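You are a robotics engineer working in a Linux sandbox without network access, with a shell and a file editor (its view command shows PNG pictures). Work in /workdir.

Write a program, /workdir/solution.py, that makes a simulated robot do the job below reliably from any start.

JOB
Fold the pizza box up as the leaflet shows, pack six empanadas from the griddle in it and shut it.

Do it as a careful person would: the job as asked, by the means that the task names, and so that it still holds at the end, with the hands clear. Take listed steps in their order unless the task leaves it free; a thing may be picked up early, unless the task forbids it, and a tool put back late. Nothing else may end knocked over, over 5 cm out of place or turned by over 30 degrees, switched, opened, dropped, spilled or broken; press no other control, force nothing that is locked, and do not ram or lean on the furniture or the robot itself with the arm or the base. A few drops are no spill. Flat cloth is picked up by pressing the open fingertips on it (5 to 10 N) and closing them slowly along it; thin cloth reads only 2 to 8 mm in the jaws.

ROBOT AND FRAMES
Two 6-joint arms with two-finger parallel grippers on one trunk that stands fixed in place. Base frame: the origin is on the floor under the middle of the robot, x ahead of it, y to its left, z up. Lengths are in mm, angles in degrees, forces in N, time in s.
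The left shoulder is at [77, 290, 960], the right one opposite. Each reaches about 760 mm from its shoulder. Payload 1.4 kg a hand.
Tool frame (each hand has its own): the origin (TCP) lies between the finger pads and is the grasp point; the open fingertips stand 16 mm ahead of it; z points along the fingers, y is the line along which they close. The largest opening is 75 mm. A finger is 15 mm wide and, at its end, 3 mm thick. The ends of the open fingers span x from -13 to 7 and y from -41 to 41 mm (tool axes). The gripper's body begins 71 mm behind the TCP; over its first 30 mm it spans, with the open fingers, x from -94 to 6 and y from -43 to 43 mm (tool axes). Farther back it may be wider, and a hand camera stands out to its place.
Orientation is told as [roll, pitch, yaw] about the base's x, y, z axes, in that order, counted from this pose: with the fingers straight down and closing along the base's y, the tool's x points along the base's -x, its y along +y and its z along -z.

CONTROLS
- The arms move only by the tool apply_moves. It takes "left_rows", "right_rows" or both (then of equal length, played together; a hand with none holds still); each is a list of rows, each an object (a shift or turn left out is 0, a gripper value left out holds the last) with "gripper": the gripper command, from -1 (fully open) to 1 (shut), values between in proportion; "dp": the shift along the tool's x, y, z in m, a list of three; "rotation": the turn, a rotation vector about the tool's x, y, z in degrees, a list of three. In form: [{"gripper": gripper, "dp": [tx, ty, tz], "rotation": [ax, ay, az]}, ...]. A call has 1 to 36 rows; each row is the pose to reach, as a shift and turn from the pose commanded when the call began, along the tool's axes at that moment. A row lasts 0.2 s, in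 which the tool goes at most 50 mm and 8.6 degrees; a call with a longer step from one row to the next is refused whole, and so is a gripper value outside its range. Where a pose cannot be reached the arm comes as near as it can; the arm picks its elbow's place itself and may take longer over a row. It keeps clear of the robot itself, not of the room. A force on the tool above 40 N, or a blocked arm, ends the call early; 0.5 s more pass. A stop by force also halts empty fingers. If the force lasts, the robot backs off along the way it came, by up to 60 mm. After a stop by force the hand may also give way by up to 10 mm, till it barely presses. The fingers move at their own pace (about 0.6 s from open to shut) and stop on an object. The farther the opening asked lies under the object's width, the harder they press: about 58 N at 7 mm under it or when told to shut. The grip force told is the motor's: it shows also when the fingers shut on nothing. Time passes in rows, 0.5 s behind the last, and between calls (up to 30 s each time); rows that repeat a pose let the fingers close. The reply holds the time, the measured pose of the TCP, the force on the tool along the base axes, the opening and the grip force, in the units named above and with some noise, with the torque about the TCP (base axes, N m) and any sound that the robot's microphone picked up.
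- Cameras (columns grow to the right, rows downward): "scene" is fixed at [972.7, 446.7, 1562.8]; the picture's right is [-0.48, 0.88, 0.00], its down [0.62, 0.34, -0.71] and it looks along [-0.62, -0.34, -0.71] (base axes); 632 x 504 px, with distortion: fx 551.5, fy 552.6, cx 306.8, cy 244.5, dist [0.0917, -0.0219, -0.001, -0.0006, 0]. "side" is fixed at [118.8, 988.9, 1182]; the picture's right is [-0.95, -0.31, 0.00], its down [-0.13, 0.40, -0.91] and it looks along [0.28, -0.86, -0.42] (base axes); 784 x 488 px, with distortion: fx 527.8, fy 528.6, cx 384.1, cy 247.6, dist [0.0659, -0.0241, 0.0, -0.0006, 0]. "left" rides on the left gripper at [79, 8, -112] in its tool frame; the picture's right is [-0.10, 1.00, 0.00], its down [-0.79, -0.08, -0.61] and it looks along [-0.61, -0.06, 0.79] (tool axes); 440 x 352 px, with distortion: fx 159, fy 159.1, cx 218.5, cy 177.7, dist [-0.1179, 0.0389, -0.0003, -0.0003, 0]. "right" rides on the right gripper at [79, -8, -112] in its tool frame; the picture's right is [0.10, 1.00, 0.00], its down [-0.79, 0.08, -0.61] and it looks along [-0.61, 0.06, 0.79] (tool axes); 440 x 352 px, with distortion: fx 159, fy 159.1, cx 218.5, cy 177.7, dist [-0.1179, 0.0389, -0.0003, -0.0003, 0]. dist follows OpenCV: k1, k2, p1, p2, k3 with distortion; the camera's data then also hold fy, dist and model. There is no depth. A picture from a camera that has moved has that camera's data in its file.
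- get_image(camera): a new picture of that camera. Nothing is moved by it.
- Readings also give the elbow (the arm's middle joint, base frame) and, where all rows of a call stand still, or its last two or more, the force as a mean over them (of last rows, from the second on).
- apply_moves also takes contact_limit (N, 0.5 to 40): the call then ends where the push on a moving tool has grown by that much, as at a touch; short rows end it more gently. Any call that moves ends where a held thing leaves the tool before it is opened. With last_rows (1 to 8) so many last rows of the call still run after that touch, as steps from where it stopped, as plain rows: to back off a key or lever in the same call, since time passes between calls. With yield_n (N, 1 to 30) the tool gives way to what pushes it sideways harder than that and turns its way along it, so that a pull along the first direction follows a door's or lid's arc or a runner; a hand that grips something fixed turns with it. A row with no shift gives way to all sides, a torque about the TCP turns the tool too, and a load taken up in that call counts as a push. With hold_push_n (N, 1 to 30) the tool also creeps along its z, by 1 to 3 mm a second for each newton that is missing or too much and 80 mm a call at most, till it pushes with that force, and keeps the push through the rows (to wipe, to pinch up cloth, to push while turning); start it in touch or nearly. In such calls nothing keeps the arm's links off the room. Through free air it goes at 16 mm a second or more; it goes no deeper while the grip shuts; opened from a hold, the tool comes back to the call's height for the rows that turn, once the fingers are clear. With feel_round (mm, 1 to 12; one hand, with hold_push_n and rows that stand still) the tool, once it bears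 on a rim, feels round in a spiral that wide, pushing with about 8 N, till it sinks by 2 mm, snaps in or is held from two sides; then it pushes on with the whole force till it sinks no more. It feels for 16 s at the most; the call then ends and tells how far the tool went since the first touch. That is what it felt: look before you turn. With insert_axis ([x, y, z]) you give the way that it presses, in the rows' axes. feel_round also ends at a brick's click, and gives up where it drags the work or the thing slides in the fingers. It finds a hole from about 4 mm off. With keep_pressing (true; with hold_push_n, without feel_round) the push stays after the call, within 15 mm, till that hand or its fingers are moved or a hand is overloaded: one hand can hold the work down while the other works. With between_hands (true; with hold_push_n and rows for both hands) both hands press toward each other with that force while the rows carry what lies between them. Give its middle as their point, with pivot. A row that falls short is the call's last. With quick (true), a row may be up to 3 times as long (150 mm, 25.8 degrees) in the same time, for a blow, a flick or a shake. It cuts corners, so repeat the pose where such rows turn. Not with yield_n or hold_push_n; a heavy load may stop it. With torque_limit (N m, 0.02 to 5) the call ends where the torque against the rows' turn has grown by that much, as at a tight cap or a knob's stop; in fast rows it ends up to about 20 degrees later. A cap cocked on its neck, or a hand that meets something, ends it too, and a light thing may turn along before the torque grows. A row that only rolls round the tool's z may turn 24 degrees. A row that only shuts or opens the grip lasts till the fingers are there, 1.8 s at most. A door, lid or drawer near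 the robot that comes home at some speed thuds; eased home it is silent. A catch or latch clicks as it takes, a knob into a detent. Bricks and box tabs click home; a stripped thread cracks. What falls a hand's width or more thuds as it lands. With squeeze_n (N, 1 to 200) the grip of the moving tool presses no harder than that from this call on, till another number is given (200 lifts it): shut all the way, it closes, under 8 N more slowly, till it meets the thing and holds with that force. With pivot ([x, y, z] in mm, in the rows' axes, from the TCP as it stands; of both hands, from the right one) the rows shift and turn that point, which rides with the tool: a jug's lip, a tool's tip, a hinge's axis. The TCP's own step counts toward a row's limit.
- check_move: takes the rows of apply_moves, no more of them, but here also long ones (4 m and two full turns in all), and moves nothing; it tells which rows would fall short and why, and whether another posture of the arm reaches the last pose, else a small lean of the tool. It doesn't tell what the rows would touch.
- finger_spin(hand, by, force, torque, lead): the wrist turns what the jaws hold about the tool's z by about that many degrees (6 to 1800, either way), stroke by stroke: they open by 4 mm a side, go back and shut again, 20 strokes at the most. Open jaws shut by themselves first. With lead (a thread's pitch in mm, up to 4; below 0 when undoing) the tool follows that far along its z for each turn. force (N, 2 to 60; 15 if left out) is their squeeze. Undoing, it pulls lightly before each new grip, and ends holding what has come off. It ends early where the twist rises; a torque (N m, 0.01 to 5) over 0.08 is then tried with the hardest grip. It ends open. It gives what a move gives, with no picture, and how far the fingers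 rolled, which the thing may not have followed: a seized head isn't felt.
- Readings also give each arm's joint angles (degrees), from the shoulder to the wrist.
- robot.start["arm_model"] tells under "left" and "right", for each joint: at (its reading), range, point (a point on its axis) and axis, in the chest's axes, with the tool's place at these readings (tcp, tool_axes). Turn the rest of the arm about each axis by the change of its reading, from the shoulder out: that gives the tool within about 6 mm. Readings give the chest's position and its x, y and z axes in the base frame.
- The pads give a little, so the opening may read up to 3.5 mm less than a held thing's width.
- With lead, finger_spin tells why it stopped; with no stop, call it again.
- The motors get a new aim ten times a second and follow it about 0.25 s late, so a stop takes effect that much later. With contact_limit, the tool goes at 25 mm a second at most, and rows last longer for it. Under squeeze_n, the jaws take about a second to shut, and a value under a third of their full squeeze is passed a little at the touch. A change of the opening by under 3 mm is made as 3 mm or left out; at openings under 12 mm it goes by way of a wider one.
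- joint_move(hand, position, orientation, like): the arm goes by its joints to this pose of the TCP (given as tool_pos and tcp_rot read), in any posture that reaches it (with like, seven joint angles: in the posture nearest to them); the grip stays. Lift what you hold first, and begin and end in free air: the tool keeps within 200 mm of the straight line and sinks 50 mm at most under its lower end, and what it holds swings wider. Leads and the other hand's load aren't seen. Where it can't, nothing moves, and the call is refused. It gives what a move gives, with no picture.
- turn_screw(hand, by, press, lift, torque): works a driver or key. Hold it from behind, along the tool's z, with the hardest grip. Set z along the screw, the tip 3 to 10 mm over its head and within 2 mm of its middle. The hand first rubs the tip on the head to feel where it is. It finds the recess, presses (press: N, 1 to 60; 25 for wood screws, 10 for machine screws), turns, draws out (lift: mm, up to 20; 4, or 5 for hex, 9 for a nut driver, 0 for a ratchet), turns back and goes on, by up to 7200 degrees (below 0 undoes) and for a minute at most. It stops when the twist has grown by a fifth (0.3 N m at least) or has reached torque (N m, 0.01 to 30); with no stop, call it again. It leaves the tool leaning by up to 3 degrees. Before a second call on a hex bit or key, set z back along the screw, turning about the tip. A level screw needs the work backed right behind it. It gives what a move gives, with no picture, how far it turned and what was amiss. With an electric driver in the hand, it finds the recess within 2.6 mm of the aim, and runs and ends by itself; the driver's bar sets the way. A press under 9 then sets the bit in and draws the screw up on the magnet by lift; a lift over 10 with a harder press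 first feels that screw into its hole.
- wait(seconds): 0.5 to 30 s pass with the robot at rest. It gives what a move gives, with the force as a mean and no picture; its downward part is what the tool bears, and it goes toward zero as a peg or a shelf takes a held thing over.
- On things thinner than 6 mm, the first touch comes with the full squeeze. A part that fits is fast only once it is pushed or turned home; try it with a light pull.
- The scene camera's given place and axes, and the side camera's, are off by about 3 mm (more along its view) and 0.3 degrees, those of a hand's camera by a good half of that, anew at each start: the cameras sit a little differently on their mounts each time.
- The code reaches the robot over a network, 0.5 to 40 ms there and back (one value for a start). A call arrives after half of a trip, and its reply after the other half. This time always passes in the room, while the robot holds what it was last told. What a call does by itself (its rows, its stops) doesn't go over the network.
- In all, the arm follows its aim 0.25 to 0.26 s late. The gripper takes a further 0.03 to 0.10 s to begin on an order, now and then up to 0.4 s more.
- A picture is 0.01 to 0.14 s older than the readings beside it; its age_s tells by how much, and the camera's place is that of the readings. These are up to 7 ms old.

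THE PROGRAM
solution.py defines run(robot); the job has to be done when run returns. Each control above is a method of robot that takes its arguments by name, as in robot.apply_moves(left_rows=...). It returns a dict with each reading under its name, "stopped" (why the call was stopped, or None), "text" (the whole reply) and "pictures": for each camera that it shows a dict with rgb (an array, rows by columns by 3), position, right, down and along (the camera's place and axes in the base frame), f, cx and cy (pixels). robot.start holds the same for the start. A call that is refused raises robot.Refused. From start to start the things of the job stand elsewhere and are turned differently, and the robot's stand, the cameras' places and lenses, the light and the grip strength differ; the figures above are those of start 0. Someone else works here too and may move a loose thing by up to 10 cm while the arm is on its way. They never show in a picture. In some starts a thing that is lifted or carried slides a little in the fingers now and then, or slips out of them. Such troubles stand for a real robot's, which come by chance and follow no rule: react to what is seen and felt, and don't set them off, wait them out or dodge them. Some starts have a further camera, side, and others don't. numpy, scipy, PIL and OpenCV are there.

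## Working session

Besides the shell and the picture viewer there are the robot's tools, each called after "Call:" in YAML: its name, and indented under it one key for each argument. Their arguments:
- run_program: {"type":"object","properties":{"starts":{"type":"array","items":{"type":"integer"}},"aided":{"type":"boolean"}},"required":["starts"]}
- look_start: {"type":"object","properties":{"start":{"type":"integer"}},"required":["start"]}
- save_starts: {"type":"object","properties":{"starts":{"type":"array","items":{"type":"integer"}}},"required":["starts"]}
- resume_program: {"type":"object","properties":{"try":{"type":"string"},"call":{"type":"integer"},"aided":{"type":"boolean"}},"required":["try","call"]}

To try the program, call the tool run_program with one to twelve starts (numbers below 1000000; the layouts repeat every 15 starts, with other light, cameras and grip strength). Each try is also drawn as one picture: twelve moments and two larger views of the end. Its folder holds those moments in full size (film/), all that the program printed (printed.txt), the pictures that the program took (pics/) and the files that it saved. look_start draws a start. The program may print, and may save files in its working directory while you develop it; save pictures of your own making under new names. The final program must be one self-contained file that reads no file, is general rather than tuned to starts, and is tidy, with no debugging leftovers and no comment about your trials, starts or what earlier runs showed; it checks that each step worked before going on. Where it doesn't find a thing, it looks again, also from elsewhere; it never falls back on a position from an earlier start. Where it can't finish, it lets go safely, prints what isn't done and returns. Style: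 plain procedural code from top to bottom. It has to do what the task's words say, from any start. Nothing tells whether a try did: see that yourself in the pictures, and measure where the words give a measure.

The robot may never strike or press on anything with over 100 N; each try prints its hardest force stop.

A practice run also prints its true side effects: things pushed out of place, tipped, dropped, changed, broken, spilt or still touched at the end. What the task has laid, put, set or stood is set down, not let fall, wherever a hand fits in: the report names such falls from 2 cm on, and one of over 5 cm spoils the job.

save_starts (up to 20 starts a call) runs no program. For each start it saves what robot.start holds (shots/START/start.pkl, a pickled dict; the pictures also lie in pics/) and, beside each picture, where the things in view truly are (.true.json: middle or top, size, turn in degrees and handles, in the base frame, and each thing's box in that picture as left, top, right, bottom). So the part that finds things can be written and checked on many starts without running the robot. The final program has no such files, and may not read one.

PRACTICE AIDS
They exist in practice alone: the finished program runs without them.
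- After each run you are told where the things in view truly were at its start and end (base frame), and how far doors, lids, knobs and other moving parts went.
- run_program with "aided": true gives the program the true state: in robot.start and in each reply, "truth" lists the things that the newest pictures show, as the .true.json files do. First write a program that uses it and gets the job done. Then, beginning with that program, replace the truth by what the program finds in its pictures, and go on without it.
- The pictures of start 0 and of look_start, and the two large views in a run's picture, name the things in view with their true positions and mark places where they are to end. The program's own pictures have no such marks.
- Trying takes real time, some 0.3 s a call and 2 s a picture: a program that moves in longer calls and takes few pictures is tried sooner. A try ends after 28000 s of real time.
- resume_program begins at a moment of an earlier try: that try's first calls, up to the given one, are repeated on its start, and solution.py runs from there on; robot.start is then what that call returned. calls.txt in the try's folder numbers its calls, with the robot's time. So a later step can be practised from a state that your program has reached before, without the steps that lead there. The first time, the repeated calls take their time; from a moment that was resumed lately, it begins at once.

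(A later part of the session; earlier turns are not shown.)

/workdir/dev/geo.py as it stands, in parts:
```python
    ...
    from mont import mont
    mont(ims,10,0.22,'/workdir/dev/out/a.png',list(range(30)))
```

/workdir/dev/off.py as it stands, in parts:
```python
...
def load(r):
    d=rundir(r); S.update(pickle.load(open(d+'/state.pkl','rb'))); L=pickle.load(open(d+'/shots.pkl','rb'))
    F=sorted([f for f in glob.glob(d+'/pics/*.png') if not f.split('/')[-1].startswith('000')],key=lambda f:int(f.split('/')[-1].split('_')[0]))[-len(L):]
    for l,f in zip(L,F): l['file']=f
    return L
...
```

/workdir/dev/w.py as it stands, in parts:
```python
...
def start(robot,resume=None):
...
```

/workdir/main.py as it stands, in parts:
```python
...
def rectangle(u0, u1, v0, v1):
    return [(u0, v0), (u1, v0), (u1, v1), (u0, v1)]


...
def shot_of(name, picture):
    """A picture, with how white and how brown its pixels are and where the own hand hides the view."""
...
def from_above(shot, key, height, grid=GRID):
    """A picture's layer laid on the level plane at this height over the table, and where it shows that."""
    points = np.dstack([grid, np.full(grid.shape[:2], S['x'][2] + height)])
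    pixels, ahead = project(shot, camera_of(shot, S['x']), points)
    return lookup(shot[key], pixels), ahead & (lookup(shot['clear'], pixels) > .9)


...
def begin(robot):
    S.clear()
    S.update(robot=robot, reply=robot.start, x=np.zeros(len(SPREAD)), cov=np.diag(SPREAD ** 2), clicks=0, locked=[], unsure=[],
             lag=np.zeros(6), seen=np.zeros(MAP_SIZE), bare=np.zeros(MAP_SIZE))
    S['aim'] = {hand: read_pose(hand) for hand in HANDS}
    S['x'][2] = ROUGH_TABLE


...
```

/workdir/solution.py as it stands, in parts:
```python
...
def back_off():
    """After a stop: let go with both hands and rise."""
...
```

```bash
cd /workdir && cat dev/clear.py; cat dry; sed -n 1,200p dev/dry*.py | head -120; tail -12 runs/112_start4/log.txt | cut -c1-220
```

```text
from base import *
import re
from scipy.optimize import least_squares
HP=np.array([[-80,30,-75],[-80,-30,-75],[-5,30,-80],[-5,-30,-80],[-44,0,-120],[-44,0,-166],[79,0,-112],[30,0,-130],[-10,0,-10],[-35,0,-45.]]); HI_=[0,0,0,0,1,1,2,3,4,4]
def balls(h,p,R):
    p,R,sh,el,wr,W,A,Bm=fk(h,ik(h,p,R),True)
    return np.r_[p+HP@R.T,[W+70*Bm[:,0],W+35*Bm[:,0],wr],[wr+(el-wr)*s for s in(.2,.4,.6,.8,1)]]
KIND=np.array(HI_+[5,5,6]+[7]*5)
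RAD=np.array([25,45,25,12,25,40,45,40.])
def gap(a,b,r=RAD): r=r[KIND]; return (np.linalg.norm(a[...,:,None,:]-b[...,None,:,:],axis=-1)-r[:,None]-r).min((-1,-2))
def shelf(P,r=RAD,y=(155,855,790)):
    d=np.stack([P[...,0]-y[0],P[...,2]-y[1],y[2]-P[...,2],abs(P[...,1])-440],-1)
    return (np.linalg.norm(np.maximum(d,0),axis=-1)+np.minimum(d.max(-1),0)-r[KIND]).min(-1)
if __name__=='__main__':
    O=pickle.load(open('../runs/035_start6/chk.pkl','rb')); A=[];Sh=[];SN=[]
    for W,t in O:
        m=[(int(k),w) for k,w in re.findall(r'\(row (\d+): ([^;]*);',t)]
        k,w=min(m) if m else (32,'')
        if k==1: continue
        mid=lambda h:balls(h,(W[h][k-2][0]+W[h][min(k-1,30)][0])/2,W[h][0][1])
        if len(W)==2:
            if 'other arm' in w: A.append([mid('left'),mid('right')])
        else: (Sh if 'body' in w else SN).append(mid('left'))
    A,Sh,SN=map(np.array,(A,Sh,SN))
    res=lambda z: np.r_[gap(A[:,0],A[:,1],z[:8]),shelf(Sh,z[:8],z[8:]),np.minimum(shelf(SN,z[:8],z[8:]),0),(z-np.r_[RAD,155,855,790])*.1]
    z=least_squares(res,np.r_[RAD,155,855,790],loss='soft_l1',f_scale=4).x
    print(z.round(),np.percentile(gap(A[:,0],A[:,1],z[:8]),[2,16,50,84,98]),np.percentile(shelf(Sh,z[:8],z[8:]),[2,16,50,84,98]))
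#!/usr/bin/env python3
"dry RUN MARK step... : run steps against a perfect mock; report reach, arm gap, shelf, and travel through card"
import sys,os,pickle,glob,traceback,collections; sys.path[:0]=['/workdir','/workdir/dev']; os.chdir('/workdir/dev/out')
import numpy as np, main, clear
from main import *
from builtins import print
np.set_printoptions(precision=0,suppress=True,linewidth=200)
d=pickle.load(open(glob.glob('/workdir/runs/%s*/mark_%s.pkl'%(sys.argv[1],sys.argv[2]))[0],'rb')); S.update(d['S']); S.setdefault('unsure',[])
P=dict(S['aim']); Wd={'left':75.,'right':75.}; bad=collections.OrderedDict(); T=[0,0,0]
def where(): return '/'.join('%s:%d'%(f.name,f.lineno) for f in traceback.extract_stack() if f.filename.endswith('main.py') and f.name not in('play','move','call','press_on','aim_at'))[-70:]
def note(kind,v,extra=''):
    k=(where(),kind)
    if k not in bad or v<bad[k][0]: bad[k]=(v,extra)
def rep():
    r=dict(stopped=None,text='I heard: click, click' if 'seat_tabs' in where() else '',clock=0)
    for h,(p,R) in P.items(): r.update({h+'_tool_pos':p,h+'_tcp_rot':Rotation.from_matrix(R@FINGERS_DOWN).as_euler('xyz',degrees=True),h+'_gripper_width':Wd[h],h+'_grasp_force':3,h+'_joint angles':0})
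    return r
def handpts(h):
    p,R=true_pose(h,*P[h]); w=Wd[h]/2
    F=np.vstack([main.FINGERS+[0,s*w,16] for s in(-1,1)]+[[[x,y,z] for x in(-94,-45,6) for y in(-43,0,43) for z in(-71,-101)],[[95,y,-112] for y in(-20,20)]])
    return p+F@R.T
class Mock:
    def apply_moves(s,**k):
        P0=dict(P); n=max(len(k.get(h+'_rows',[])) for h in P0); T[0]+=1; T[1]+=n*.2+.5
        for i in range(n):
            for h in P0:
                if h+'_rows' in k:
                    r=k[h+'_rows'][i]; p,R=P0[h]; old=P[h]; P[h]=(p+R@r['dp']*1000,R@turned(r['rotation']))
                    assert np.linalg.norm(old[0]-P[h][0])<50 and np.linalg.norm(turn_of(old[1].T@P[h][1]))<8.6,where()
                    if 'gripper' in r: Wd[h]=(Wd[h] if 'crack' in where() else 8 if 'pinch' in where() or 'seat' in where() else 2.5 if Wd[h]>1 and 'travel' not in where() else 0) if r['gripper']==1 else 37.5*(1-r['gripper'])
                    q=inverse(h,*P[h])
                    if room(q)<1: note('room '+h,room(q),q)
                    if 'travel' in where():
                        X=handpts(h)
                        if X[:,2].min()<S['x'][2]+35: note('low '+h,X[:,2].min()-S['x'][2])
                        for name,(A,t) in panel_frames(S['x']).items():
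                            pl=SLABS[name][0]; dd=(((X-t)@A)@pl[:,:3].T-pl[:,3]).max(1).min()
                            if dd<10: note('card %s %s'%(h,name),dd)
            b=[clear.balls(h,*P[h]) for h in P0]; g=clear.gap(*b); sh=min(map(clear.shelf,b))
            if g<28: note('gap',g,[to_box(P[h][0]) for h in P0])
            if sh<15: note('shelf',sh,[P[h][0] for h in P0])
        return rep()
    Refused=KeyError
    def joint_move(s,**k): return rep()
    def wait(s,seconds): T[1]+=seconds; return rep()
S['robot']=Mock(); S['reply']=rep()
_lag=main.lag_for
def lag_for(hand,q,F,M):
    l=_lag(hand,q,F,M)
    if room(q+l)<0 and abs(l).max()>0: note('loaded room '+hand,room(q+l),q+l)
    return 0*l
main.lag_for=lag_for
def look(hand,views,loose={},reach=0):
    for v in views:
        if reaches(hand,v): travel(hand,v); T[2]+=1
        else: note('view unreachable',0,joints_for(hand,v)[0])
main.look=look; main.calibrate=lambda h,v: look(h,list(v))
def seta(n,a): S['x'][CREASE[n]]=a
def after(name,g):
    if not hasattr(main,name): return
    f=getattr(main,name)
    def w(*a,**k): r=f(*a,**k); g(*a,**k); return r
    setattr(main,name,w)
after('crack',lambda f,e: seta(f['name'],17)); after('squeeze',lambda f,top: seta(f['name'],92 if 'wing' in f['name'] else 82))
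after('raise_flap',lambda f,goal,roll,s: seta(f['name'],(56 if 'flap' in f['name'] else 72) if s else 35))
after('sweep_ear',lambda h,s,e,*a: seta(SIDE_NAME[s]+EAR_NAME[e],93)); after('crease_front',lambda: seta('front wall',8))
after('raise_front',lambda: seta('front wall',90))
exec(open('/workdir/dev/dry_more.py').read())
for a in sys.argv[3:]:
    try: exec(a,vars(main)) if not a.isidentifier() else getattr(main,a)()
    except Trouble as e: print('TROUBLE',e,traceback.format_exc()[-500:]); break
    print(a,'calls %d, %.0f s, pictures %d'%tuple(T),'box',S['x'][[0,1,3]])
for (w,k),(v,e) in bad.items(): print(w,k,'%.0f'%v,e)
EM=[vec(.7,x,y,5) for x in(242,345,447) for y in(-224,-301)]; INB=[]
def fake_e(views,least=0):
    views=list(views)
    for v,c,r in views: travel('right',v)
    if len(views)==1 and views[0][2]<50: return [vec(.7,*views[0][1],5)]
    return list(INB) if len(views)==1 else list(EM)
main.empanadas_from=fake_e
def done(e,slot,w):
    EM[:]=[x for x in EM if x is not e]; INB.append(vec(.7,*(S['x'][:3]+box_frame()[1]@vec(*slot,0))[:2],S['x'][3])); print(e,slot,w,grip_for(e)[1:])
after('pack_one',done)
main.snap=lambda n: None
def flat():
    travel('left', at((20, 300, 250), ori(0, 0, -5), 75)); return True
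main.lid_lies_flat=flat
after('tuck',lambda: seta('lid',92))
def shut():
    for v in main.FRONT_VIEWS: travel('right',v)
    return True
main.lid_is_shut=shut

def lc(e,view):
    travel('right',view); return e
main.look_closely=lc
after('swing_lid',lambda: seta('lid',58))
== back_off 
64 persist/back_off:850 l[-39,141,86][33,145,109] F[0,0,0] w75/0 
65 back_off/take_aim:603 
66 persist/back_off:850 r[-587,-289,230][-523,-249,230] F[0,0,0] w75/0 
67 travel_if_free/travel:668 l[-39,141,86][33,145,110] F[483,-266,134] w75/0  left hand out of reach, : row 1 (row 1: the arm would meet the robot's body; short by 24.0 mm and 3.0 degrees)
.71 travel_if_free/travel:668 r[-587,-289,230][-523,-249,230] F[1,0,0] w75/0 
72 travel_if_free/travel:668 l[-39,141,86][33,145,110] F[483,-266,134] w75/0  left hand out of reach, : row 1 (row 1: the arm would meet the robot's body; short by 22.0 mm and 3.0 degrees)
.76 travel_if_free/travel:668 r[-587,-288,230][-523,-249,230] F[0,0,0] w75/0 
77 look/travel:773 l[-39,141,86][33,145,110] F[-30,18,-4] w75/0  left hand out of reach, : row 1 (row 1: the arm would meet the robot's body; short by 12.0 mm and 4.0 degrees)
!! look a move fell short
!!!! a move fell short
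>> END t66/83 box 331,164,58 err [-0.  3. -1.]  
```

```bash
cd /workdir && cat > dev/top.py <<'EOF'
import sys,pickle; sys.path[:0]=['/workdir','/workdir/dev']
import main,cv2,numpy as np
from main import *
def top(s):
    st=pickle.load(open('/workdir/shots/%d/start.pkl'%s,'rb'))
    class R: start=st
    begin(R)
    xs,ys=np.arange(950,-100,-1.5),np.arange(800,-600,-1.5)
    grid=np.stack(np.meshgrid(xs,ys,indexing='ij'),-1); out=[]
    for name in('scene','side'):
        if name not in st['pictures']: continue
        sh=shot_of(name,st['pictures'][name]); rgb,shown=from_above(sh,'rgb',0,grid)
        im=np.ascontiguousarray((rgb*shown[...,None]).astype(np.uint8)[...,::-1])
        px=lambda x,y:(int((800-y)/1.5),int((950-x)/1.5))
        for x in range(0,901,100): cv2.line(im,px(x,800),px(x,-600),(255,255,0),1); cv2.putText(im,str(x),px(x,795),0,.45,(0,255,255),1)
        for y in range(-500,701,100): cv2.line(im,px(950,y),px(-100,y),(255,255,0),1); cv2.putText(im,str(y),px(-90,y),0,.45,(0,255,255),1)
        for y in(300,-300): cv2.circle(im,px(60,y),int(528/1.5),(0,255,0),1)
        cv2.rectangle(im,px(155,440),px(-100,-440),(0,0,255),1); out.append(im)
    return out
if __name__=='__main__': cv2.imwrite('/workdir/dev/out/a.png',np.vstack(top(int(sys.argv[1]))))
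EOF
python3 dev/top.py 4
```

```text
(no output)
```

View /workdir/dev/out/a.png

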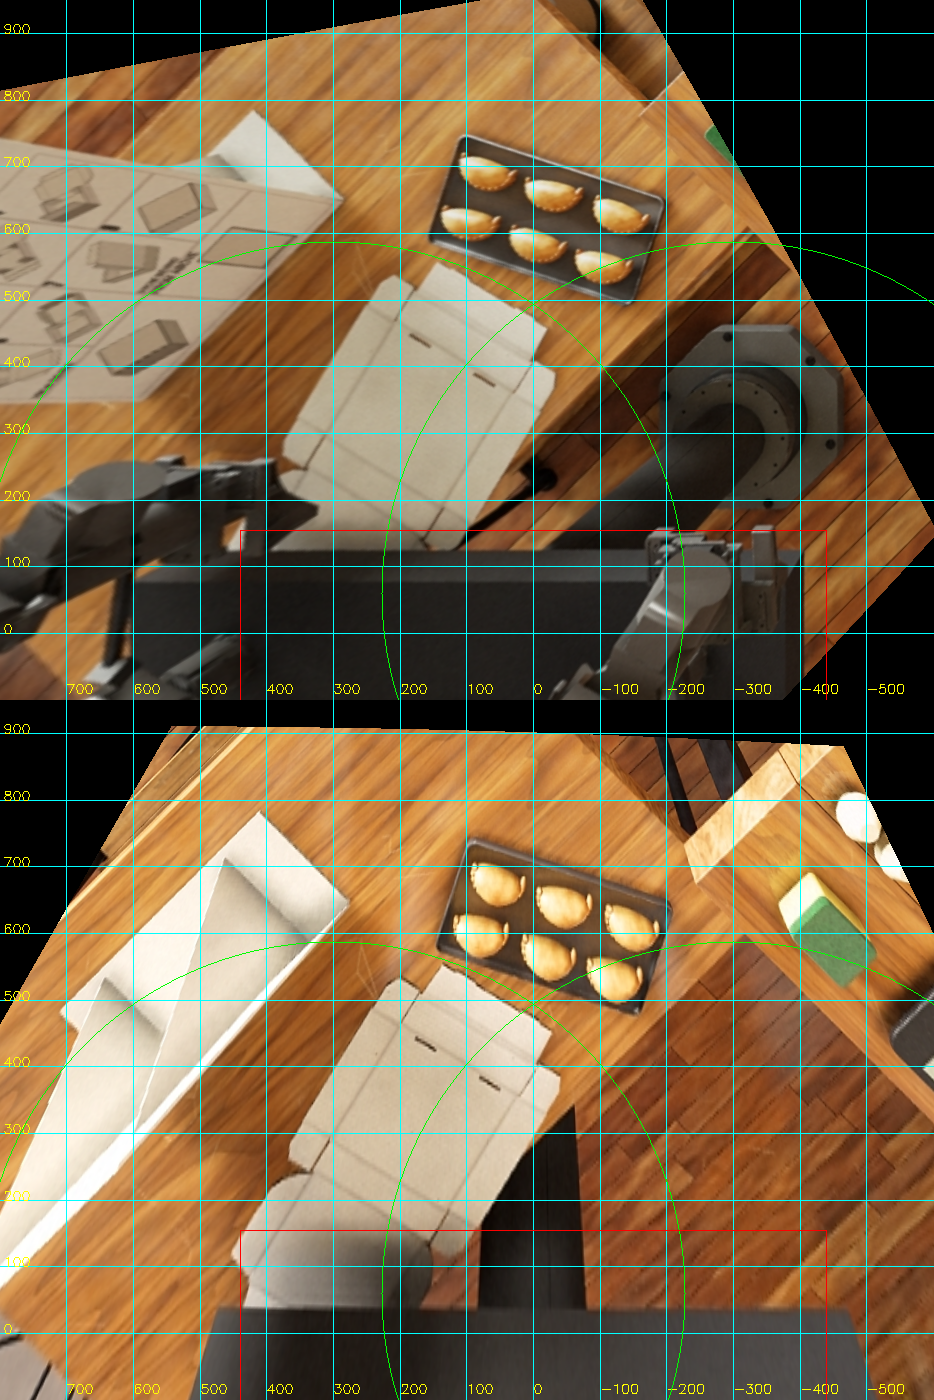

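```bash
cd /workdir
cp dev/solution_dev.py solution.py && cat solution.py
```

```text
import sys; sys.path.insert(0,'/workdir/dev')
from w import *
def run(robot): steps(robot,ALL,resume='106')
```

Call:
run_program:
  starts: [60,61,62,63,66,67,68,69,70,72,73,74]
  aided: true

```text
start 60: the program ran to its end; ended at 1199 s after 685 calls; force stops 1, the hardest at 40 N; side effects: none; picture: runs/119_start60/film.png
truly, at the start (base frame, mm): pizza box middle [303.0, 180.0, 741.0], turned -2.0 degrees; empanada middle [557.0, -196.0, 757.0], turned -5.0 degrees; pizza box inside top [303.0, 182.0, 743.0], turned -2.0 degrees; empanada middle [454.0, -190.0, 757.0], turned 3.0 degrees; empanada middle [352.0, -185.0, 757.0], turned -8.0 degrees; empanada middle [356.0, -107.0, 757.0], turned 1.0 degrees; empanada middle [459.0, -112.0, 757.0], turned -6.0 degrees; empanada middle [562.0, -118.0, 757.0], turned 2.0 degrees; sponge middle [210.0, -540.0, 836.0], turned 0.0 degrees; pastry ball middle [280.0, -670.0, 836.0], turned 41.0 degrees; pastry ball middle [210.0, -670.0, 836.0], turned 83.0 degrees; pizza box front wall middle [299.0, 53.0, 741.0], turned to -0.0 degrees (shut 90.0, open 0.0); pizza box wall top middle [298.0, 24.0, 741.0], turned to -0.0 degrees (shut 90.0, open 0.0); pizza box right side middle [430.0, 176.0, 741.0], turned to 0.0 degrees (shut 90.0, open 0.0); pizza box inner wall middle [297.0, -5.0, 741.0], turned to 0.0 degrees (shut 90.0, open 0.0); pizza box right front ear middle [426.0, 49.0, 741.0], turned to -0.0 degrees (shut 90.0, open 0.0)
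truly, at the end (base frame, mm): sponge middle [210.0, -540.0, 836.0], turned 0.0 degrees; pastry ball middle [280.0, -670.0, 836.0], turned 41.0 degrees; pastry ball middle [210.0, -670.0, 836.0], turned 83.0 degrees; kitchen scale middle [-30.0, -600.0, 829.0], turned 180.0 degrees; pizza box back wall middle [392.0, 145.0, 767.0], turned to 90.0 degrees (shut 90.0, open 0.0); griddle middle [457.0, -154.0, 745.0], turned -93.0 degrees
truly, parts that move: pizza box front wall turns from 90 (shut) to 0 (open) degrees: -0 at the start, -0 to 90.5 on the way, 89.5 at the end; pizza box wall top turns from 90 (shut) to 0 (open) degrees: -0 at the start, -0.1 to 82.5 on the way, 82.3 at the end; pizza box right side turns from 90 (shut) to 0 (open) degrees: 0 at the start, 0 to 136.2 on the way, 89.4 at the end; pizza box inner wall turns from 90 (shut) to 0 (open) degrees: 0 at the start, 0 to 117 on the way, 96.9 at the end; pizza box right front ear turns from 90 (shut) to 0 (open) degrees: -0 at the start, -2.6 to 154 on the way, 89.6 at the end; pizza box back wall turns from 90 (shut) to 0 (open) degrees: -0 at the start, -2.9 to 90.5 on the way, 90 at the end; pizza box left side turns from 90 (shut) to 0 (open) degrees: 0 at the start, 0 to 135.9 on the way, 91.3 at the end; pizza box right back ear turns from 90 (shut) to 0 (open) degrees: 0 at the start, -2.7 to 166.2 on the way, 89.6 at the end

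start 61: the program ran to its end; ended at 1165 s after 660 calls; force stops 0; side effects: none; picture: runs/119_start61/film.png
truly, at the start (base frame, mm): pizza box middle [460.0, 87.0, 741.0], turned 2.0 degrees; empanada middle [479.0, -252.0, 757.0], turned -151.0 degrees; pizza box inside top [460.0, 88.0, 743.0], turned 2.0 degrees; empanada middle [510.0, -324.0, 757.0], turned -160.0 degrees; empanada middle [384.0, -292.0, 757.0], turned -159.0 degrees; empanada middle [415.0, -364.0, 757.0], turned -152.0 degrees; empanada middle [574.0, -211.0, 757.0], turned -162.0 degrees; empanada middle [605.0, -283.0, 757.0], turned -153.0 degrees; pizza box left front ear middle [336.0, -44.0, 741.0], turned to -0.0 degrees (shut 90.0, open 0.0); pizza box left side middle [333.0, 83.0, 741.0], turned to 0.0 degrees (shut 90.0, open 0.0); pizza box front wall middle [463.0, -40.0, 741.0], turned to -0.0 degrees (shut 90.0, open 0.0); pizza box wall top middle [464.0, -69.0, 741.0], turned to -0.0 degrees (shut 90.0, open 0.0); pizza box left back ear middle [329.0, 210.0, 741.0], turned to 0.0 degrees (shut 90.0, open 0.0); pizza box inner wall middle [465.0, -98.0, 741.0], turned to 0.0 degrees (shut 90.0, open 0.0); griddle middle [494.0, -286.0, 745.0], turned 113.0 degrees; pizza box back wall middle [456.0, 214.0, 741.0], turned to -0.0 degrees (shut 90.0, open 0.0)
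truly, at the end (base frame, mm): pizza box middle [386.0, 53.0, 741.0], turned 3.0 degrees; empanada middle [343.0, 0.0, 756.0], turned -177.0 degrees; pizza box inside top [386.0, 55.0, 743.0], turned 3.0 degrees; empanada middle [341.0, 52.0, 756.0], turned -177.0 degrees; empanada middle [339.0, 104.0, 756.0], turned -177.0 degrees; empanada middle [430.0, 5.0, 756.0], turned -176.0 degrees; empanada middle [431.0, 61.0, 756.0], turned -175.0 degrees; empanada middle [428.0, 112.0, 756.0], turned -177.0 degrees; sponge middle [310.0, -640.0, 836.0], turned 0.0 degrees; kitchen scale tare button middle [15.0, -614.0, 839.0], slid to -0.0 (shut 0.0, open 2.0); kitchen scale middle [70.0, -700.0, 829.0], turned 180.0 degrees; pastry ball middle [310.0, -770.0, 836.0], turned 83.0 degrees; pastry ball middle [380.0, -770.0, 836.0], turned 41.0 degrees; griddle middle [494.0, -286.0, 745.0], turned 113.0 degrees; pizza box left back ear middle [308.0, 148.0, 767.0], turned to 89.5 degrees (shut 90.0, open 0.0); pizza box back wall middle [381.0, 155.0, 767.0], turned to 88.4 degrees (shut 90.0, open 0.0)
truly, parts that move: pizza box left front ear turns from 90 (shut) to 0 (open) degrees: -0 at the start, -3.2 to 155.8 on the way, 89.6 at the end; pizza box left side turns from 90 (shut) to 0 (open) degrees: 0 at the start, 0 to 136.1 on the way, 89.5 at the end; pizza box front wall turns from 90 (shut) to 0 (open) degrees: -0 at the start, -0 to 90.5 on the way, 89.4 at the end; pizza box wall top turns from 90 (shut) to 0 (open) degrees: -0 at the start, -0 to 86.4 on the way, 86.2 at the end; pizza box left back ear turns from 90 (shut) to 0 (open) degrees: 0 at the start, -3.2 to 167.2 on the way, 89.5 at the end; pizza box inner wall turns from 90 (shut) to 0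 (open) degrees: 0 at the start, 0 to 116.2 on the way, 93 at the end; pizza box back wall turns from 90 (shut) to 0 (open) degrees: -0 at the start, -2.8 to 90.5 on the way, 88.4 at the end; kitchen scale tare button slides from 0 (shut) to 2 (open) mm: -0 at the start, -0 to -0 on the way, -0 at the end

start 62: the program ran to its end; ended at 1117 s after 638 calls; force stops 0; side effects: none; picture: runs/119_start62/film.png
truly, at the start (base frame, mm): pizza box middle [396.0, 88.0, 741.0], turned 26.0 degrees; empanada middle [447.0, -205.0, 757.0], turned 10.0 degrees; pizza box inside top [395.0, 90.0, 743.0], turned 26.0 degrees; empanada middle [454.0, -283.0, 757.0], turned 3.0 degrees; empanada middle [242.0, -224.0, 757.0], turned 9.0 degrees; empanada middle [345.0, -214.0, 757.0], turned 2.0 degrees; empanada middle [351.0, -292.0, 757.0], turned 11.0 degrees; empanada middle [249.0, -301.0, 757.0], turned 0.0 degrees; pizza box left side middle [282.0, 31.0, 741.0], turned to 0.0 degrees (shut 90.0, open 0.0); griddle middle [348.0, -255.0, 745.0], turned -85.0 degrees; pizza box left back ear middle [226.0, 145.0, 741.0], turned to 0.0 degrees (shut 90.0, open 0.0); pizza box left front ear middle [339.0, -83.0, 741.0], turned to -0.0 degrees (shut 90.0, open 0.0); pizza box back wall middle [339.0, 202.0, 741.0], turned to -0.0 degrees (shut 90.0, open 0.0); pizza box front wall middle [453.0, -26.0, 741.0], turned to -0.0 degrees (shut 90.0, open 0.0); pizza box wall top middle [465.0, -52.0, 741.0], turned to -0.0 degrees (shut 90.0, open 0.0); pizza box inner wall middle [478.0, -77.0, 741.0], turned to 0.0 degrees (shut 90.0, open 0.0)
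truly, at the end (base frame, mm): pizza box middle [392.0, 53.0, 741.0], turned 3.0 degrees; empanada middle [351.0, -1.0, 756.0], turned 6.0 degrees; pizza box inside top [391.0, 55.0, 743.0], turned 3.0 degrees; empanada middle [350.0, 50.0, 756.0], turned 6.0 degrees; empanada middle [345.0, 103.0, 756.0], turned 6.0 degrees; empanada middle [442.0, 7.0, 756.0], turned -1.0 degrees; empanada middle [437.0, 55.0, 756.0], turned 0.0 degrees; empanada middle [437.0, 107.0, 756.0], turned 6.0 degrees; sponge middle [210.0, -640.0, 836.0], turned 0.0 degrees; griddle middle [348.0, -255.0, 745.0], turned -85.0 degrees; pastry ball middle [280.0, -770.0, 836.0], turned 41.0 degrees; pastry ball middle [210.0, -770.0, 836.0], turned 83.0 degrees; pizza box left back ear middle [313.0, 148.0, 767.0], turned to 89.5 degrees (shut 90.0, open 0.0); pizza box back wall middle [386.0, 155.0, 767.0], turned to 88.2 degrees (shut 90.0, open 0.0); pizza box right back ear middle [459.0, 155.0, 767.0], turned to 89.5 degrees (shut 90.0, open 0.0); kitchen scale tare button middle [-85.0, -614.0, 839.0], slid to -0.0 (shut 0.0, open 2.0)
truly, parts that move: pizza box left side turns from 90 (shut) to 0 (open) degrees: 0 at the start, 0 to 136.9 on the way, 89.5 at the end; pizza box left back ear turns from 90 (shut) to 0 (open) degrees: 0 at the start, -3.8 to 171.3 on the way, 89.5 at the end; pizza box left front ear turns from 90 (shut) to 0 (open) degrees: -0 at the start, -3.8 to 166.7 on the way, 89.6 at the end; pizza box back wall turns from 90 (shut) to 0 (open) degrees: -0 at the start, -2.8 to 90.6 on the way, 88.2 at the end; pizza box front wall turns from 90 (shut) to 0 (open) degrees: -0 at the start, -0 to 90.6 on the way, 89.5 at the end; pizza box wall top turns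 from 90 (shut) to 0 (open) degrees: -0 at the start, -0 to 86.3 on the way, 86.2 at the end; pizza box inner wall turns from 90 (shut) to 0 (open) degrees: 0 at the start, 0 to 114.9 on the way, 93 at the end; pizza box right side turns from 90 (shut) to 0 (open) degrees: 0 at the start, 0 to 135.7 on the way, 89.7 at the end

start 63: the program ran to its end; ended at 1213 s after 692 calls; force stops 1, the hardest at 40 N; side effects: none; picture: runs/119_start63/film.png
truly, at the start (base frame, mm): pizza box middle [389.0, 212.0, 741.0], turned -5.0 degrees; empanada middle [567.0, -209.0, 757.0], turned -8.0 degrees; pizza box inside top [389.0, 213.0, 743.0], turned -5.0 degrees; empanada middle [574.0, -132.0, 757.0], turned -1.0 degrees; empanada middle [369.0, -112.0, 757.0], turned -2.0 degrees; empanada middle [472.0, -122.0, 757.0], turned -9.0 degrees; empanada middle [464.0, -199.0, 757.0], turned 0.0 degrees; empanada middle [362.0, -189.0, 757.0], turned -11.0 degrees; sponge middle [310.0, -540.0, 836.0], turned 0.0 degrees; pastry ball middle [310.0, -670.0, 836.0], turned 83.0 degrees; pastry ball middle [380.0, -670.0, 836.0], turned 41.0 degrees; pizza box left front ear middle [251.0, 97.0, 741.0], turned to -0.0 degrees (shut 90.0, open 0.0); pestle middle [190.0, -750.0, 890.0], turned 0.0 degrees; pizza box wall top middle [374.0, 56.0, 741.0], turned to -0.0 degrees (shut 90.0, open 0.0); pizza box inner wall middle [372.0, 28.0, 741.0], turned to 0.0 degrees (shut 90.0, open 0.0); pizza box front wall middle [377.0, 85.0, 741.0], turned to -0.0 degrees (shut 90.0, open 0.0)
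truly, at the end (base frame, mm): pizza box middle [388.0, 57.0, 741.0], turned 3.0 degrees; empanada middle [348.0, 3.0, 756.0], turned 5.0 degrees; pizza box inside top [388.0, 59.0, 743.0], turned 3.0 degrees; empanada middle [347.0, 55.0, 756.0], turned 6.0 degrees; empanada middle [340.0, 108.0, 756.0], turned 5.0 degrees; empanada middle [436.0, 12.0, 756.0], turned 5.0 degrees; empanada middle [434.0, 62.0, 756.0], turned 7.0 degrees; empanada middle [430.0, 114.0, 756.0], turned 5.0 degrees; sponge middle [310.0, -540.0, 836.0], turned 0.0 degrees; pastry ball middle [310.0, -670.0, 836.0], turned 83.0 degrees; pastry ball middle [380.0, -670.0, 836.0], turned 41.0 degrees; kitchen scale middle [70.0, -600.0, 829.0], turned 180.0 degrees; kitchen scale tare button middle [15.0, -514.0, 839.0], slid to -0.0 (shut 0.0, open 2.0); pestle middle [190.0, -750.0, 890.0], turned 0.0 degrees; pizza box left back ear middle [309.0, 151.0, 767.0], turned to 89.5 degrees (shut 90.0, open 0.0); pizza box back wall middle [382.0, 159.0, 767.0], turned to 88.3 degrees (shut 90.0, open 0.0)
truly, parts that move: pizza box left front ear turns from 90 (shut) to 0 (open) degrees: -0 at the start, -2 to 155 on the way, 89.6 at the end; pizza box wall top turns from 90 (shut) to 0 (open) degrees: -0 at the start, -0 to 89.9 on the way, 89.8 at the end; pizza box inner wall turns from 90 (shut) to 0 (open) degrees: 0 at the start, 0 to 116.3 on the way, 89.4 at the end; pizza box front wall turns from 90 (shut) to 0 (open) degrees: -0 at the start, -0 to 90.5 on the way, 89.4 at the end; pizza box left side turns from 90 (shut) to 0 (open) degrees: 0 at the start, 0 to 136 on the way, 89.5 at the end; pizza box right side turns from 90 (shut) to 0 (open) degrees: 0 at the start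, 0 to 135 on the way, 89.7 at the end; pizza box back wall turns from 90 (shut) to 0 (open) degrees: -0 at the start, -3 to 90.6 on the way, 88.3 at the end; pizza box right front ear turns from 90 (shut) to 0 (open) degrees: -0 at the start, -1 to 152.7 on the way, 89.6 at the end

start 66: the program ran to its end; ended at 1156 s after 659 calls; force stops 0; side effects: none; picture: runs/119_start66/film.png
truly, at the start (base frame, mm): pizza box middle [408.0, 156.0, 741.0], turned 8.0 degrees; empanada middle [358.0, -203.0, 757.0], turned -6.0 degrees; pizza box inside top [408.0, 158.0, 743.0], turned 8.0 degrees; empanada middle [460.0, -205.0, 757.0], turned 5.0 degrees; empanada middle [359.0, -125.0, 757.0], turned 3.0 degrees; empanada middle [563.0, -207.0, 757.0], turned -3.0 degrees; empanada middle [462.0, -127.0, 757.0], turned -4.0 degrees; empanada middle [565.0, -129.0, 757.0], turned 4.0 degrees; griddle middle [461.0, -168.0, 745.0], turned -91.0 degrees; pizza box left front ear middle [301.0, 12.0, 741.0], turned to -0.0 degrees (shut 90.0, open 0.0); pizza box left side middle [283.0, 138.0, 741.0], turned to 0.0 degrees (shut 90.0, open 0.0); pizza box inner wall middle [435.0, -27.0, 741.0], turned to 0.0 degrees (shut 90.0, open 0.0); pizza box wall top middle [431.0, 2.0, 741.0], turned to -0.0 degrees (shut 90.0, open 0.0); pizza box front wall middle [427.0, 30.0, 741.0], turned to -0.0 degrees (shut 90.0, open 0.0); pizza box left back ear middle [265.0, 263.0, 741.0], turned to 0.0 degrees (shut 90.0, open 0.0); pizza box back wall middle [390.0, 282.0, 741.0], turned to -0.0 degrees (shut 90.0, open 0.0)
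truly, at the end (base frame, mm): pizza box middle [386.0, 57.0, 741.0], turned 3.0 degrees; empanada middle [344.0, 3.0, 756.0], turned 4.0 degrees; pizza box inside top [386.0, 58.0, 743.0], turned 3.0 degrees; empanada middle [341.0, 53.0, 756.0], turned 6.0 degrees; empanada middle [339.0, 107.0, 756.0], turned 4.0 degrees; empanada middle [433.0, 13.0, 756.0], turned 5.0 degrees; empanada middle [428.0, 60.0, 756.0], turned 5.0 degrees; empanada middle [429.0, 113.0, 756.0], turned 5.0 degrees; sponge middle [310.0, -540.0, 836.0], turned 0.0 degrees; pastry ball middle [310.0, -670.0, 836.0], turned 83.0 degrees; pastry ball middle [380.0, -670.0, 836.0], turned 41.0 degrees; kitchen scale middle [70.0, -600.0, 829.0], turned 180.0 degrees; pestle middle [190.0, -750.0, 890.0], turned 0.0 degrees; pizza box left back ear middle [307.0, 151.0, 767.0], turned to 89.9 degrees (shut 90.0, open 0.0); pizza box back wall middle [380.0, 159.0, 767.0], turned to 88.3 degrees (shut 90.0, open 0.0); pizza box right back ear middle [453.0, 159.0, 767.0], turned to 89.5 degrees (shut 90.0, open 0.0)
truly, parts that move: pizza box left front ear turns from 90 (shut) to 0 (open) degrees: -0 at the start, -3.1 to 156.8 on the way, 89.6 at the end; pizza box left side turns from 90 (shut) to 0 (open) degrees: 0 at the start, 0 to 136.9 on the way, 89.5 at the end; pizza box inner wall turns from 90 (shut) to 0 (open) degrees: 0 at the start, 0 to 115.6 on the way, 89 at the end; pizza box wall top turns from 90 (shut) to 0 (open) degrees: -0 at the start, -0 to 90.4 on the way, 90.2 at the end; pizza box front wall turns from 90 (shut) to 0 (open) degrees: -0 at the start, -0 to 90.6 on the way, 89.4 at the end; pizza box left back ear turns from 90 (shut) to 0 (open) degrees: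 0 at the start, -3.1 to 167 on the way, 89.9 at the end; pizza box back wall turns from 90 (shut) to 0 (open) degrees: -0 at the start, -2.9 to 90.5 on the way, 88.3 at the end; pizza box right side turns from 90 (shut) to 0 (open) degrees: 0 at the start, 0 to 136.1 on the way, 89.5 at the end

start 67: the program ran to its end; ended at 1210 s after 686 calls; force stops 1, the hardest at 40 N; side effects: none; picture: runs/119_start67/film.png
truly, at the start (base frame, mm): pizza box middle [421.0, 233.0, 741.0], turned -3.0 degrees; empanada middle [461.0, -321.0, 757.0], turned 119.0 degrees; pizza box inside top [422.0, 235.0, 743.0], turned -3.0 degrees; empanada middle [375.0, -134.0, 757.0], turned 120.0 degrees; empanada middle [445.0, -101.0, 757.0], turned 113.0 degrees; empanada middle [532.0, -288.0, 757.0], turned 110.0 degrees; empanada middle [489.0, -195.0, 757.0], turned 121.0 degrees; empanada middle [418.0, -228.0, 757.0], turned 112.0 degrees; pizza box left front ear middle [287.0, 113.0, 741.0], turned to -0.0 degrees (shut 90.0, open 0.0); pizza box front wall middle [414.0, 106.0, 741.0], turned to -0.0 degrees (shut 90.0, open 0.0); pizza box wall top middle [412.0, 77.0, 741.0], turned to -0.0 degrees (shut 90.0, open 0.0); griddle middle [455.0, -211.0, 745.0], turned 25.0 degrees; pizza box inner wall middle [410.0, 49.0, 741.0], turned to -0.0 degrees (shut 90.0, open 0.0); pizza box left side middle [295.0, 241.0, 741.0], turned to 0.0 degrees (shut 90.0, open 0.0); pizza box right front ear middle [541.0, 98.0, 741.0], turned to -0.0 degrees (shut 90.0, open 0.0); sponge middle [310.0, -540.0, 836.0], turned 0.0 degrees
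truly, at the end (base frame, mm): pizza box middle [384.0, 63.0, 741.0], turned 4.0 degrees; empanada middle [345.0, 9.0, 756.0], turned 7.0 degrees; pizza box inside top [384.0, 65.0, 743.0], turned 4.0 degrees; empanada middle [340.0, 59.0, 756.0], turned -177.0 degrees; empanada middle [341.0, 113.0, 756.0], turned 5.0 degrees; empanada middle [434.0, 19.0, 756.0], turned -176.0 degrees; empanada middle [427.0, 69.0, 756.0], turned -179.0 degrees; empanada middle [428.0, 121.0, 756.0], turned -171.0 degrees; sponge middle [310.0, -540.0, 836.0], turned 0.0 degrees; pastry ball middle [310.0, -670.0, 836.0], turned 83.0 degrees; pastry ball middle [380.0, -670.0, 836.0], turned 41.0 degrees; kitchen scale middle [70.0, -600.0, 829.0], turned 180.0 degrees; pestle middle [190.0, -750.0, 890.0], turned 0.0 degrees; pizza box left back ear middle [304.0, 156.0, 767.0], turned to 89.5 degrees (shut 90.0, open 0.0); pizza box back wall middle [377.0, 166.0, 767.0], turned to 87.6 degrees (shut 90.0, open 0.0); griddle middle [455.0, -217.0, 745.0], turned 25.0 degrees
truly, parts that move: pizza box left front ear turns from 90 (shut) to 0 (open) degrees: -0 at the start, -2 to 155.7 on the way, 89.6 at the end; pizza box front wall turns from 90 (shut) to 0 (open) degrees: -0 at the start, -0 to 90.6 on the way, 89.4 at the end; pizza box wall top turns from 90 (shut) to 0 (open) degrees: -0 at the start, -0.2 to 86.7 on the way, 86.5 at the end; pizza box inner wall turns from 90 (shut) to 0 (open) degrees: -0 at the start, -0.1 to 116.8 on the way, 92.7 at the end; pizza box left side turns from 90 (shut) to 0 (open) degrees: 0 at the start, 0 to 135.5 on the way, 90.3 at the end; pizza box right front ear turns from 90 (shut) to 0 (open) degrees: -0 at the start, -1.6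 to 152.4 on the way, 89.6 at the end; pizza box back wall turns from 90 (shut) to 0 (open) degrees: -0 at the start, -3 to 90.6 on the way, 87.6 at the end; pizza box right side turns from 90 (shut) to 0 (open) degrees: 0 at the start, 0 to 135.6 on the way, 89.9 at the end

start 68: the program ran to its end; ended at 1094 s after 617 calls; force stops 0; side effects: none; picture: runs/119_start68/film.png
truly, at the start (base frame, mm): pizza box middle [334.0, 128.0, 741.0], turned 19.0 degrees; empanada middle [449.0, -220.0, 757.0], turned 8.0 degrees; pizza box inside top [334.0, 129.0, 743.0], turned 19.0 degrees; empanada middle [550.0, -139.0, 757.0], turned 7.0 degrees; empanada middle [552.0, -217.0, 757.0], turned 0.0 degrees; empanada middle [344.0, -145.0, 757.0], turned 6.0 degrees; empanada middle [447.0, -142.0, 757.0], turned -1.0 degrees; empanada middle [346.0, -223.0, 757.0], turned -3.0 degrees; pizza box left front ear middle [255.0, -34.0, 741.0], turned to -0.0 degrees (shut 90.0, open 0.0); pizza box left side middle [214.0, 87.0, 741.0], turned to 0.0 degrees (shut 90.0, open 0.0); pizza box front wall middle [375.0, 7.0, 741.0], turned to -0.0 degrees (shut 90.0, open 0.0); pizza box wall top middle [384.0, -20.0, 741.0], turned to -0.0 degrees (shut 90.0, open 0.0); pizza box inner wall middle [393.0, -47.0, 741.0], turned to 0.0 degrees (shut 90.0, open 0.0); griddle middle [448.0, -182.0, 745.0], turned -88.0 degrees; pizza box left back ear middle [173.0, 207.0, 741.0], turned to 0.0 degrees (shut 90.0, open 0.0); pizza box back wall middle [293.0, 248.0, 741.0], turned to -0.0 degrees (shut 90.0, open 0.0)
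truly, at the end (base frame, mm): pizza box middle [385.0, 57.0, 741.0], turned 3.0 degrees; empanada middle [341.0, 4.0, 756.0], turned 5.0 degrees; pizza box inside top [384.0, 59.0, 743.0], turned 3.0 degrees; empanada middle [341.0, 56.0, 756.0], turned 5.0 degrees; empanada middle [339.0, 108.0, 756.0], turned 4.0 degrees; empanada middle [433.0, 13.0, 756.0], turned 5.0 degrees; empanada middle [428.0, 64.0, 756.0], turned 6.0 degrees; empanada middle [422.0, 116.0, 756.0], turned 5.0 degrees; sponge middle [210.0, -540.0, 836.0], turned 0.0 degrees; pastry ball middle [280.0, -670.0, 836.0], turned 41.0 degrees; pastry ball middle [210.0, -670.0, 836.0], turned 83.0 degrees; pestle middle [90.0, -750.0, 890.0], turned 0.0 degrees; kitchen scale middle [-30.0, -600.0, 829.0], turned 180.0 degrees; pizza box left back ear middle [306.0, 151.0, 767.0], turned to 89.6 degrees (shut 90.0, open 0.0); pizza box back wall middle [379.0, 159.0, 767.0], turned to 90.0 degrees (shut 90.0, open 0.0); kitchen scale tare button middle [-85.0, -514.0, 839.0], slid to -0.0 (shut 0.0, open 2.0)
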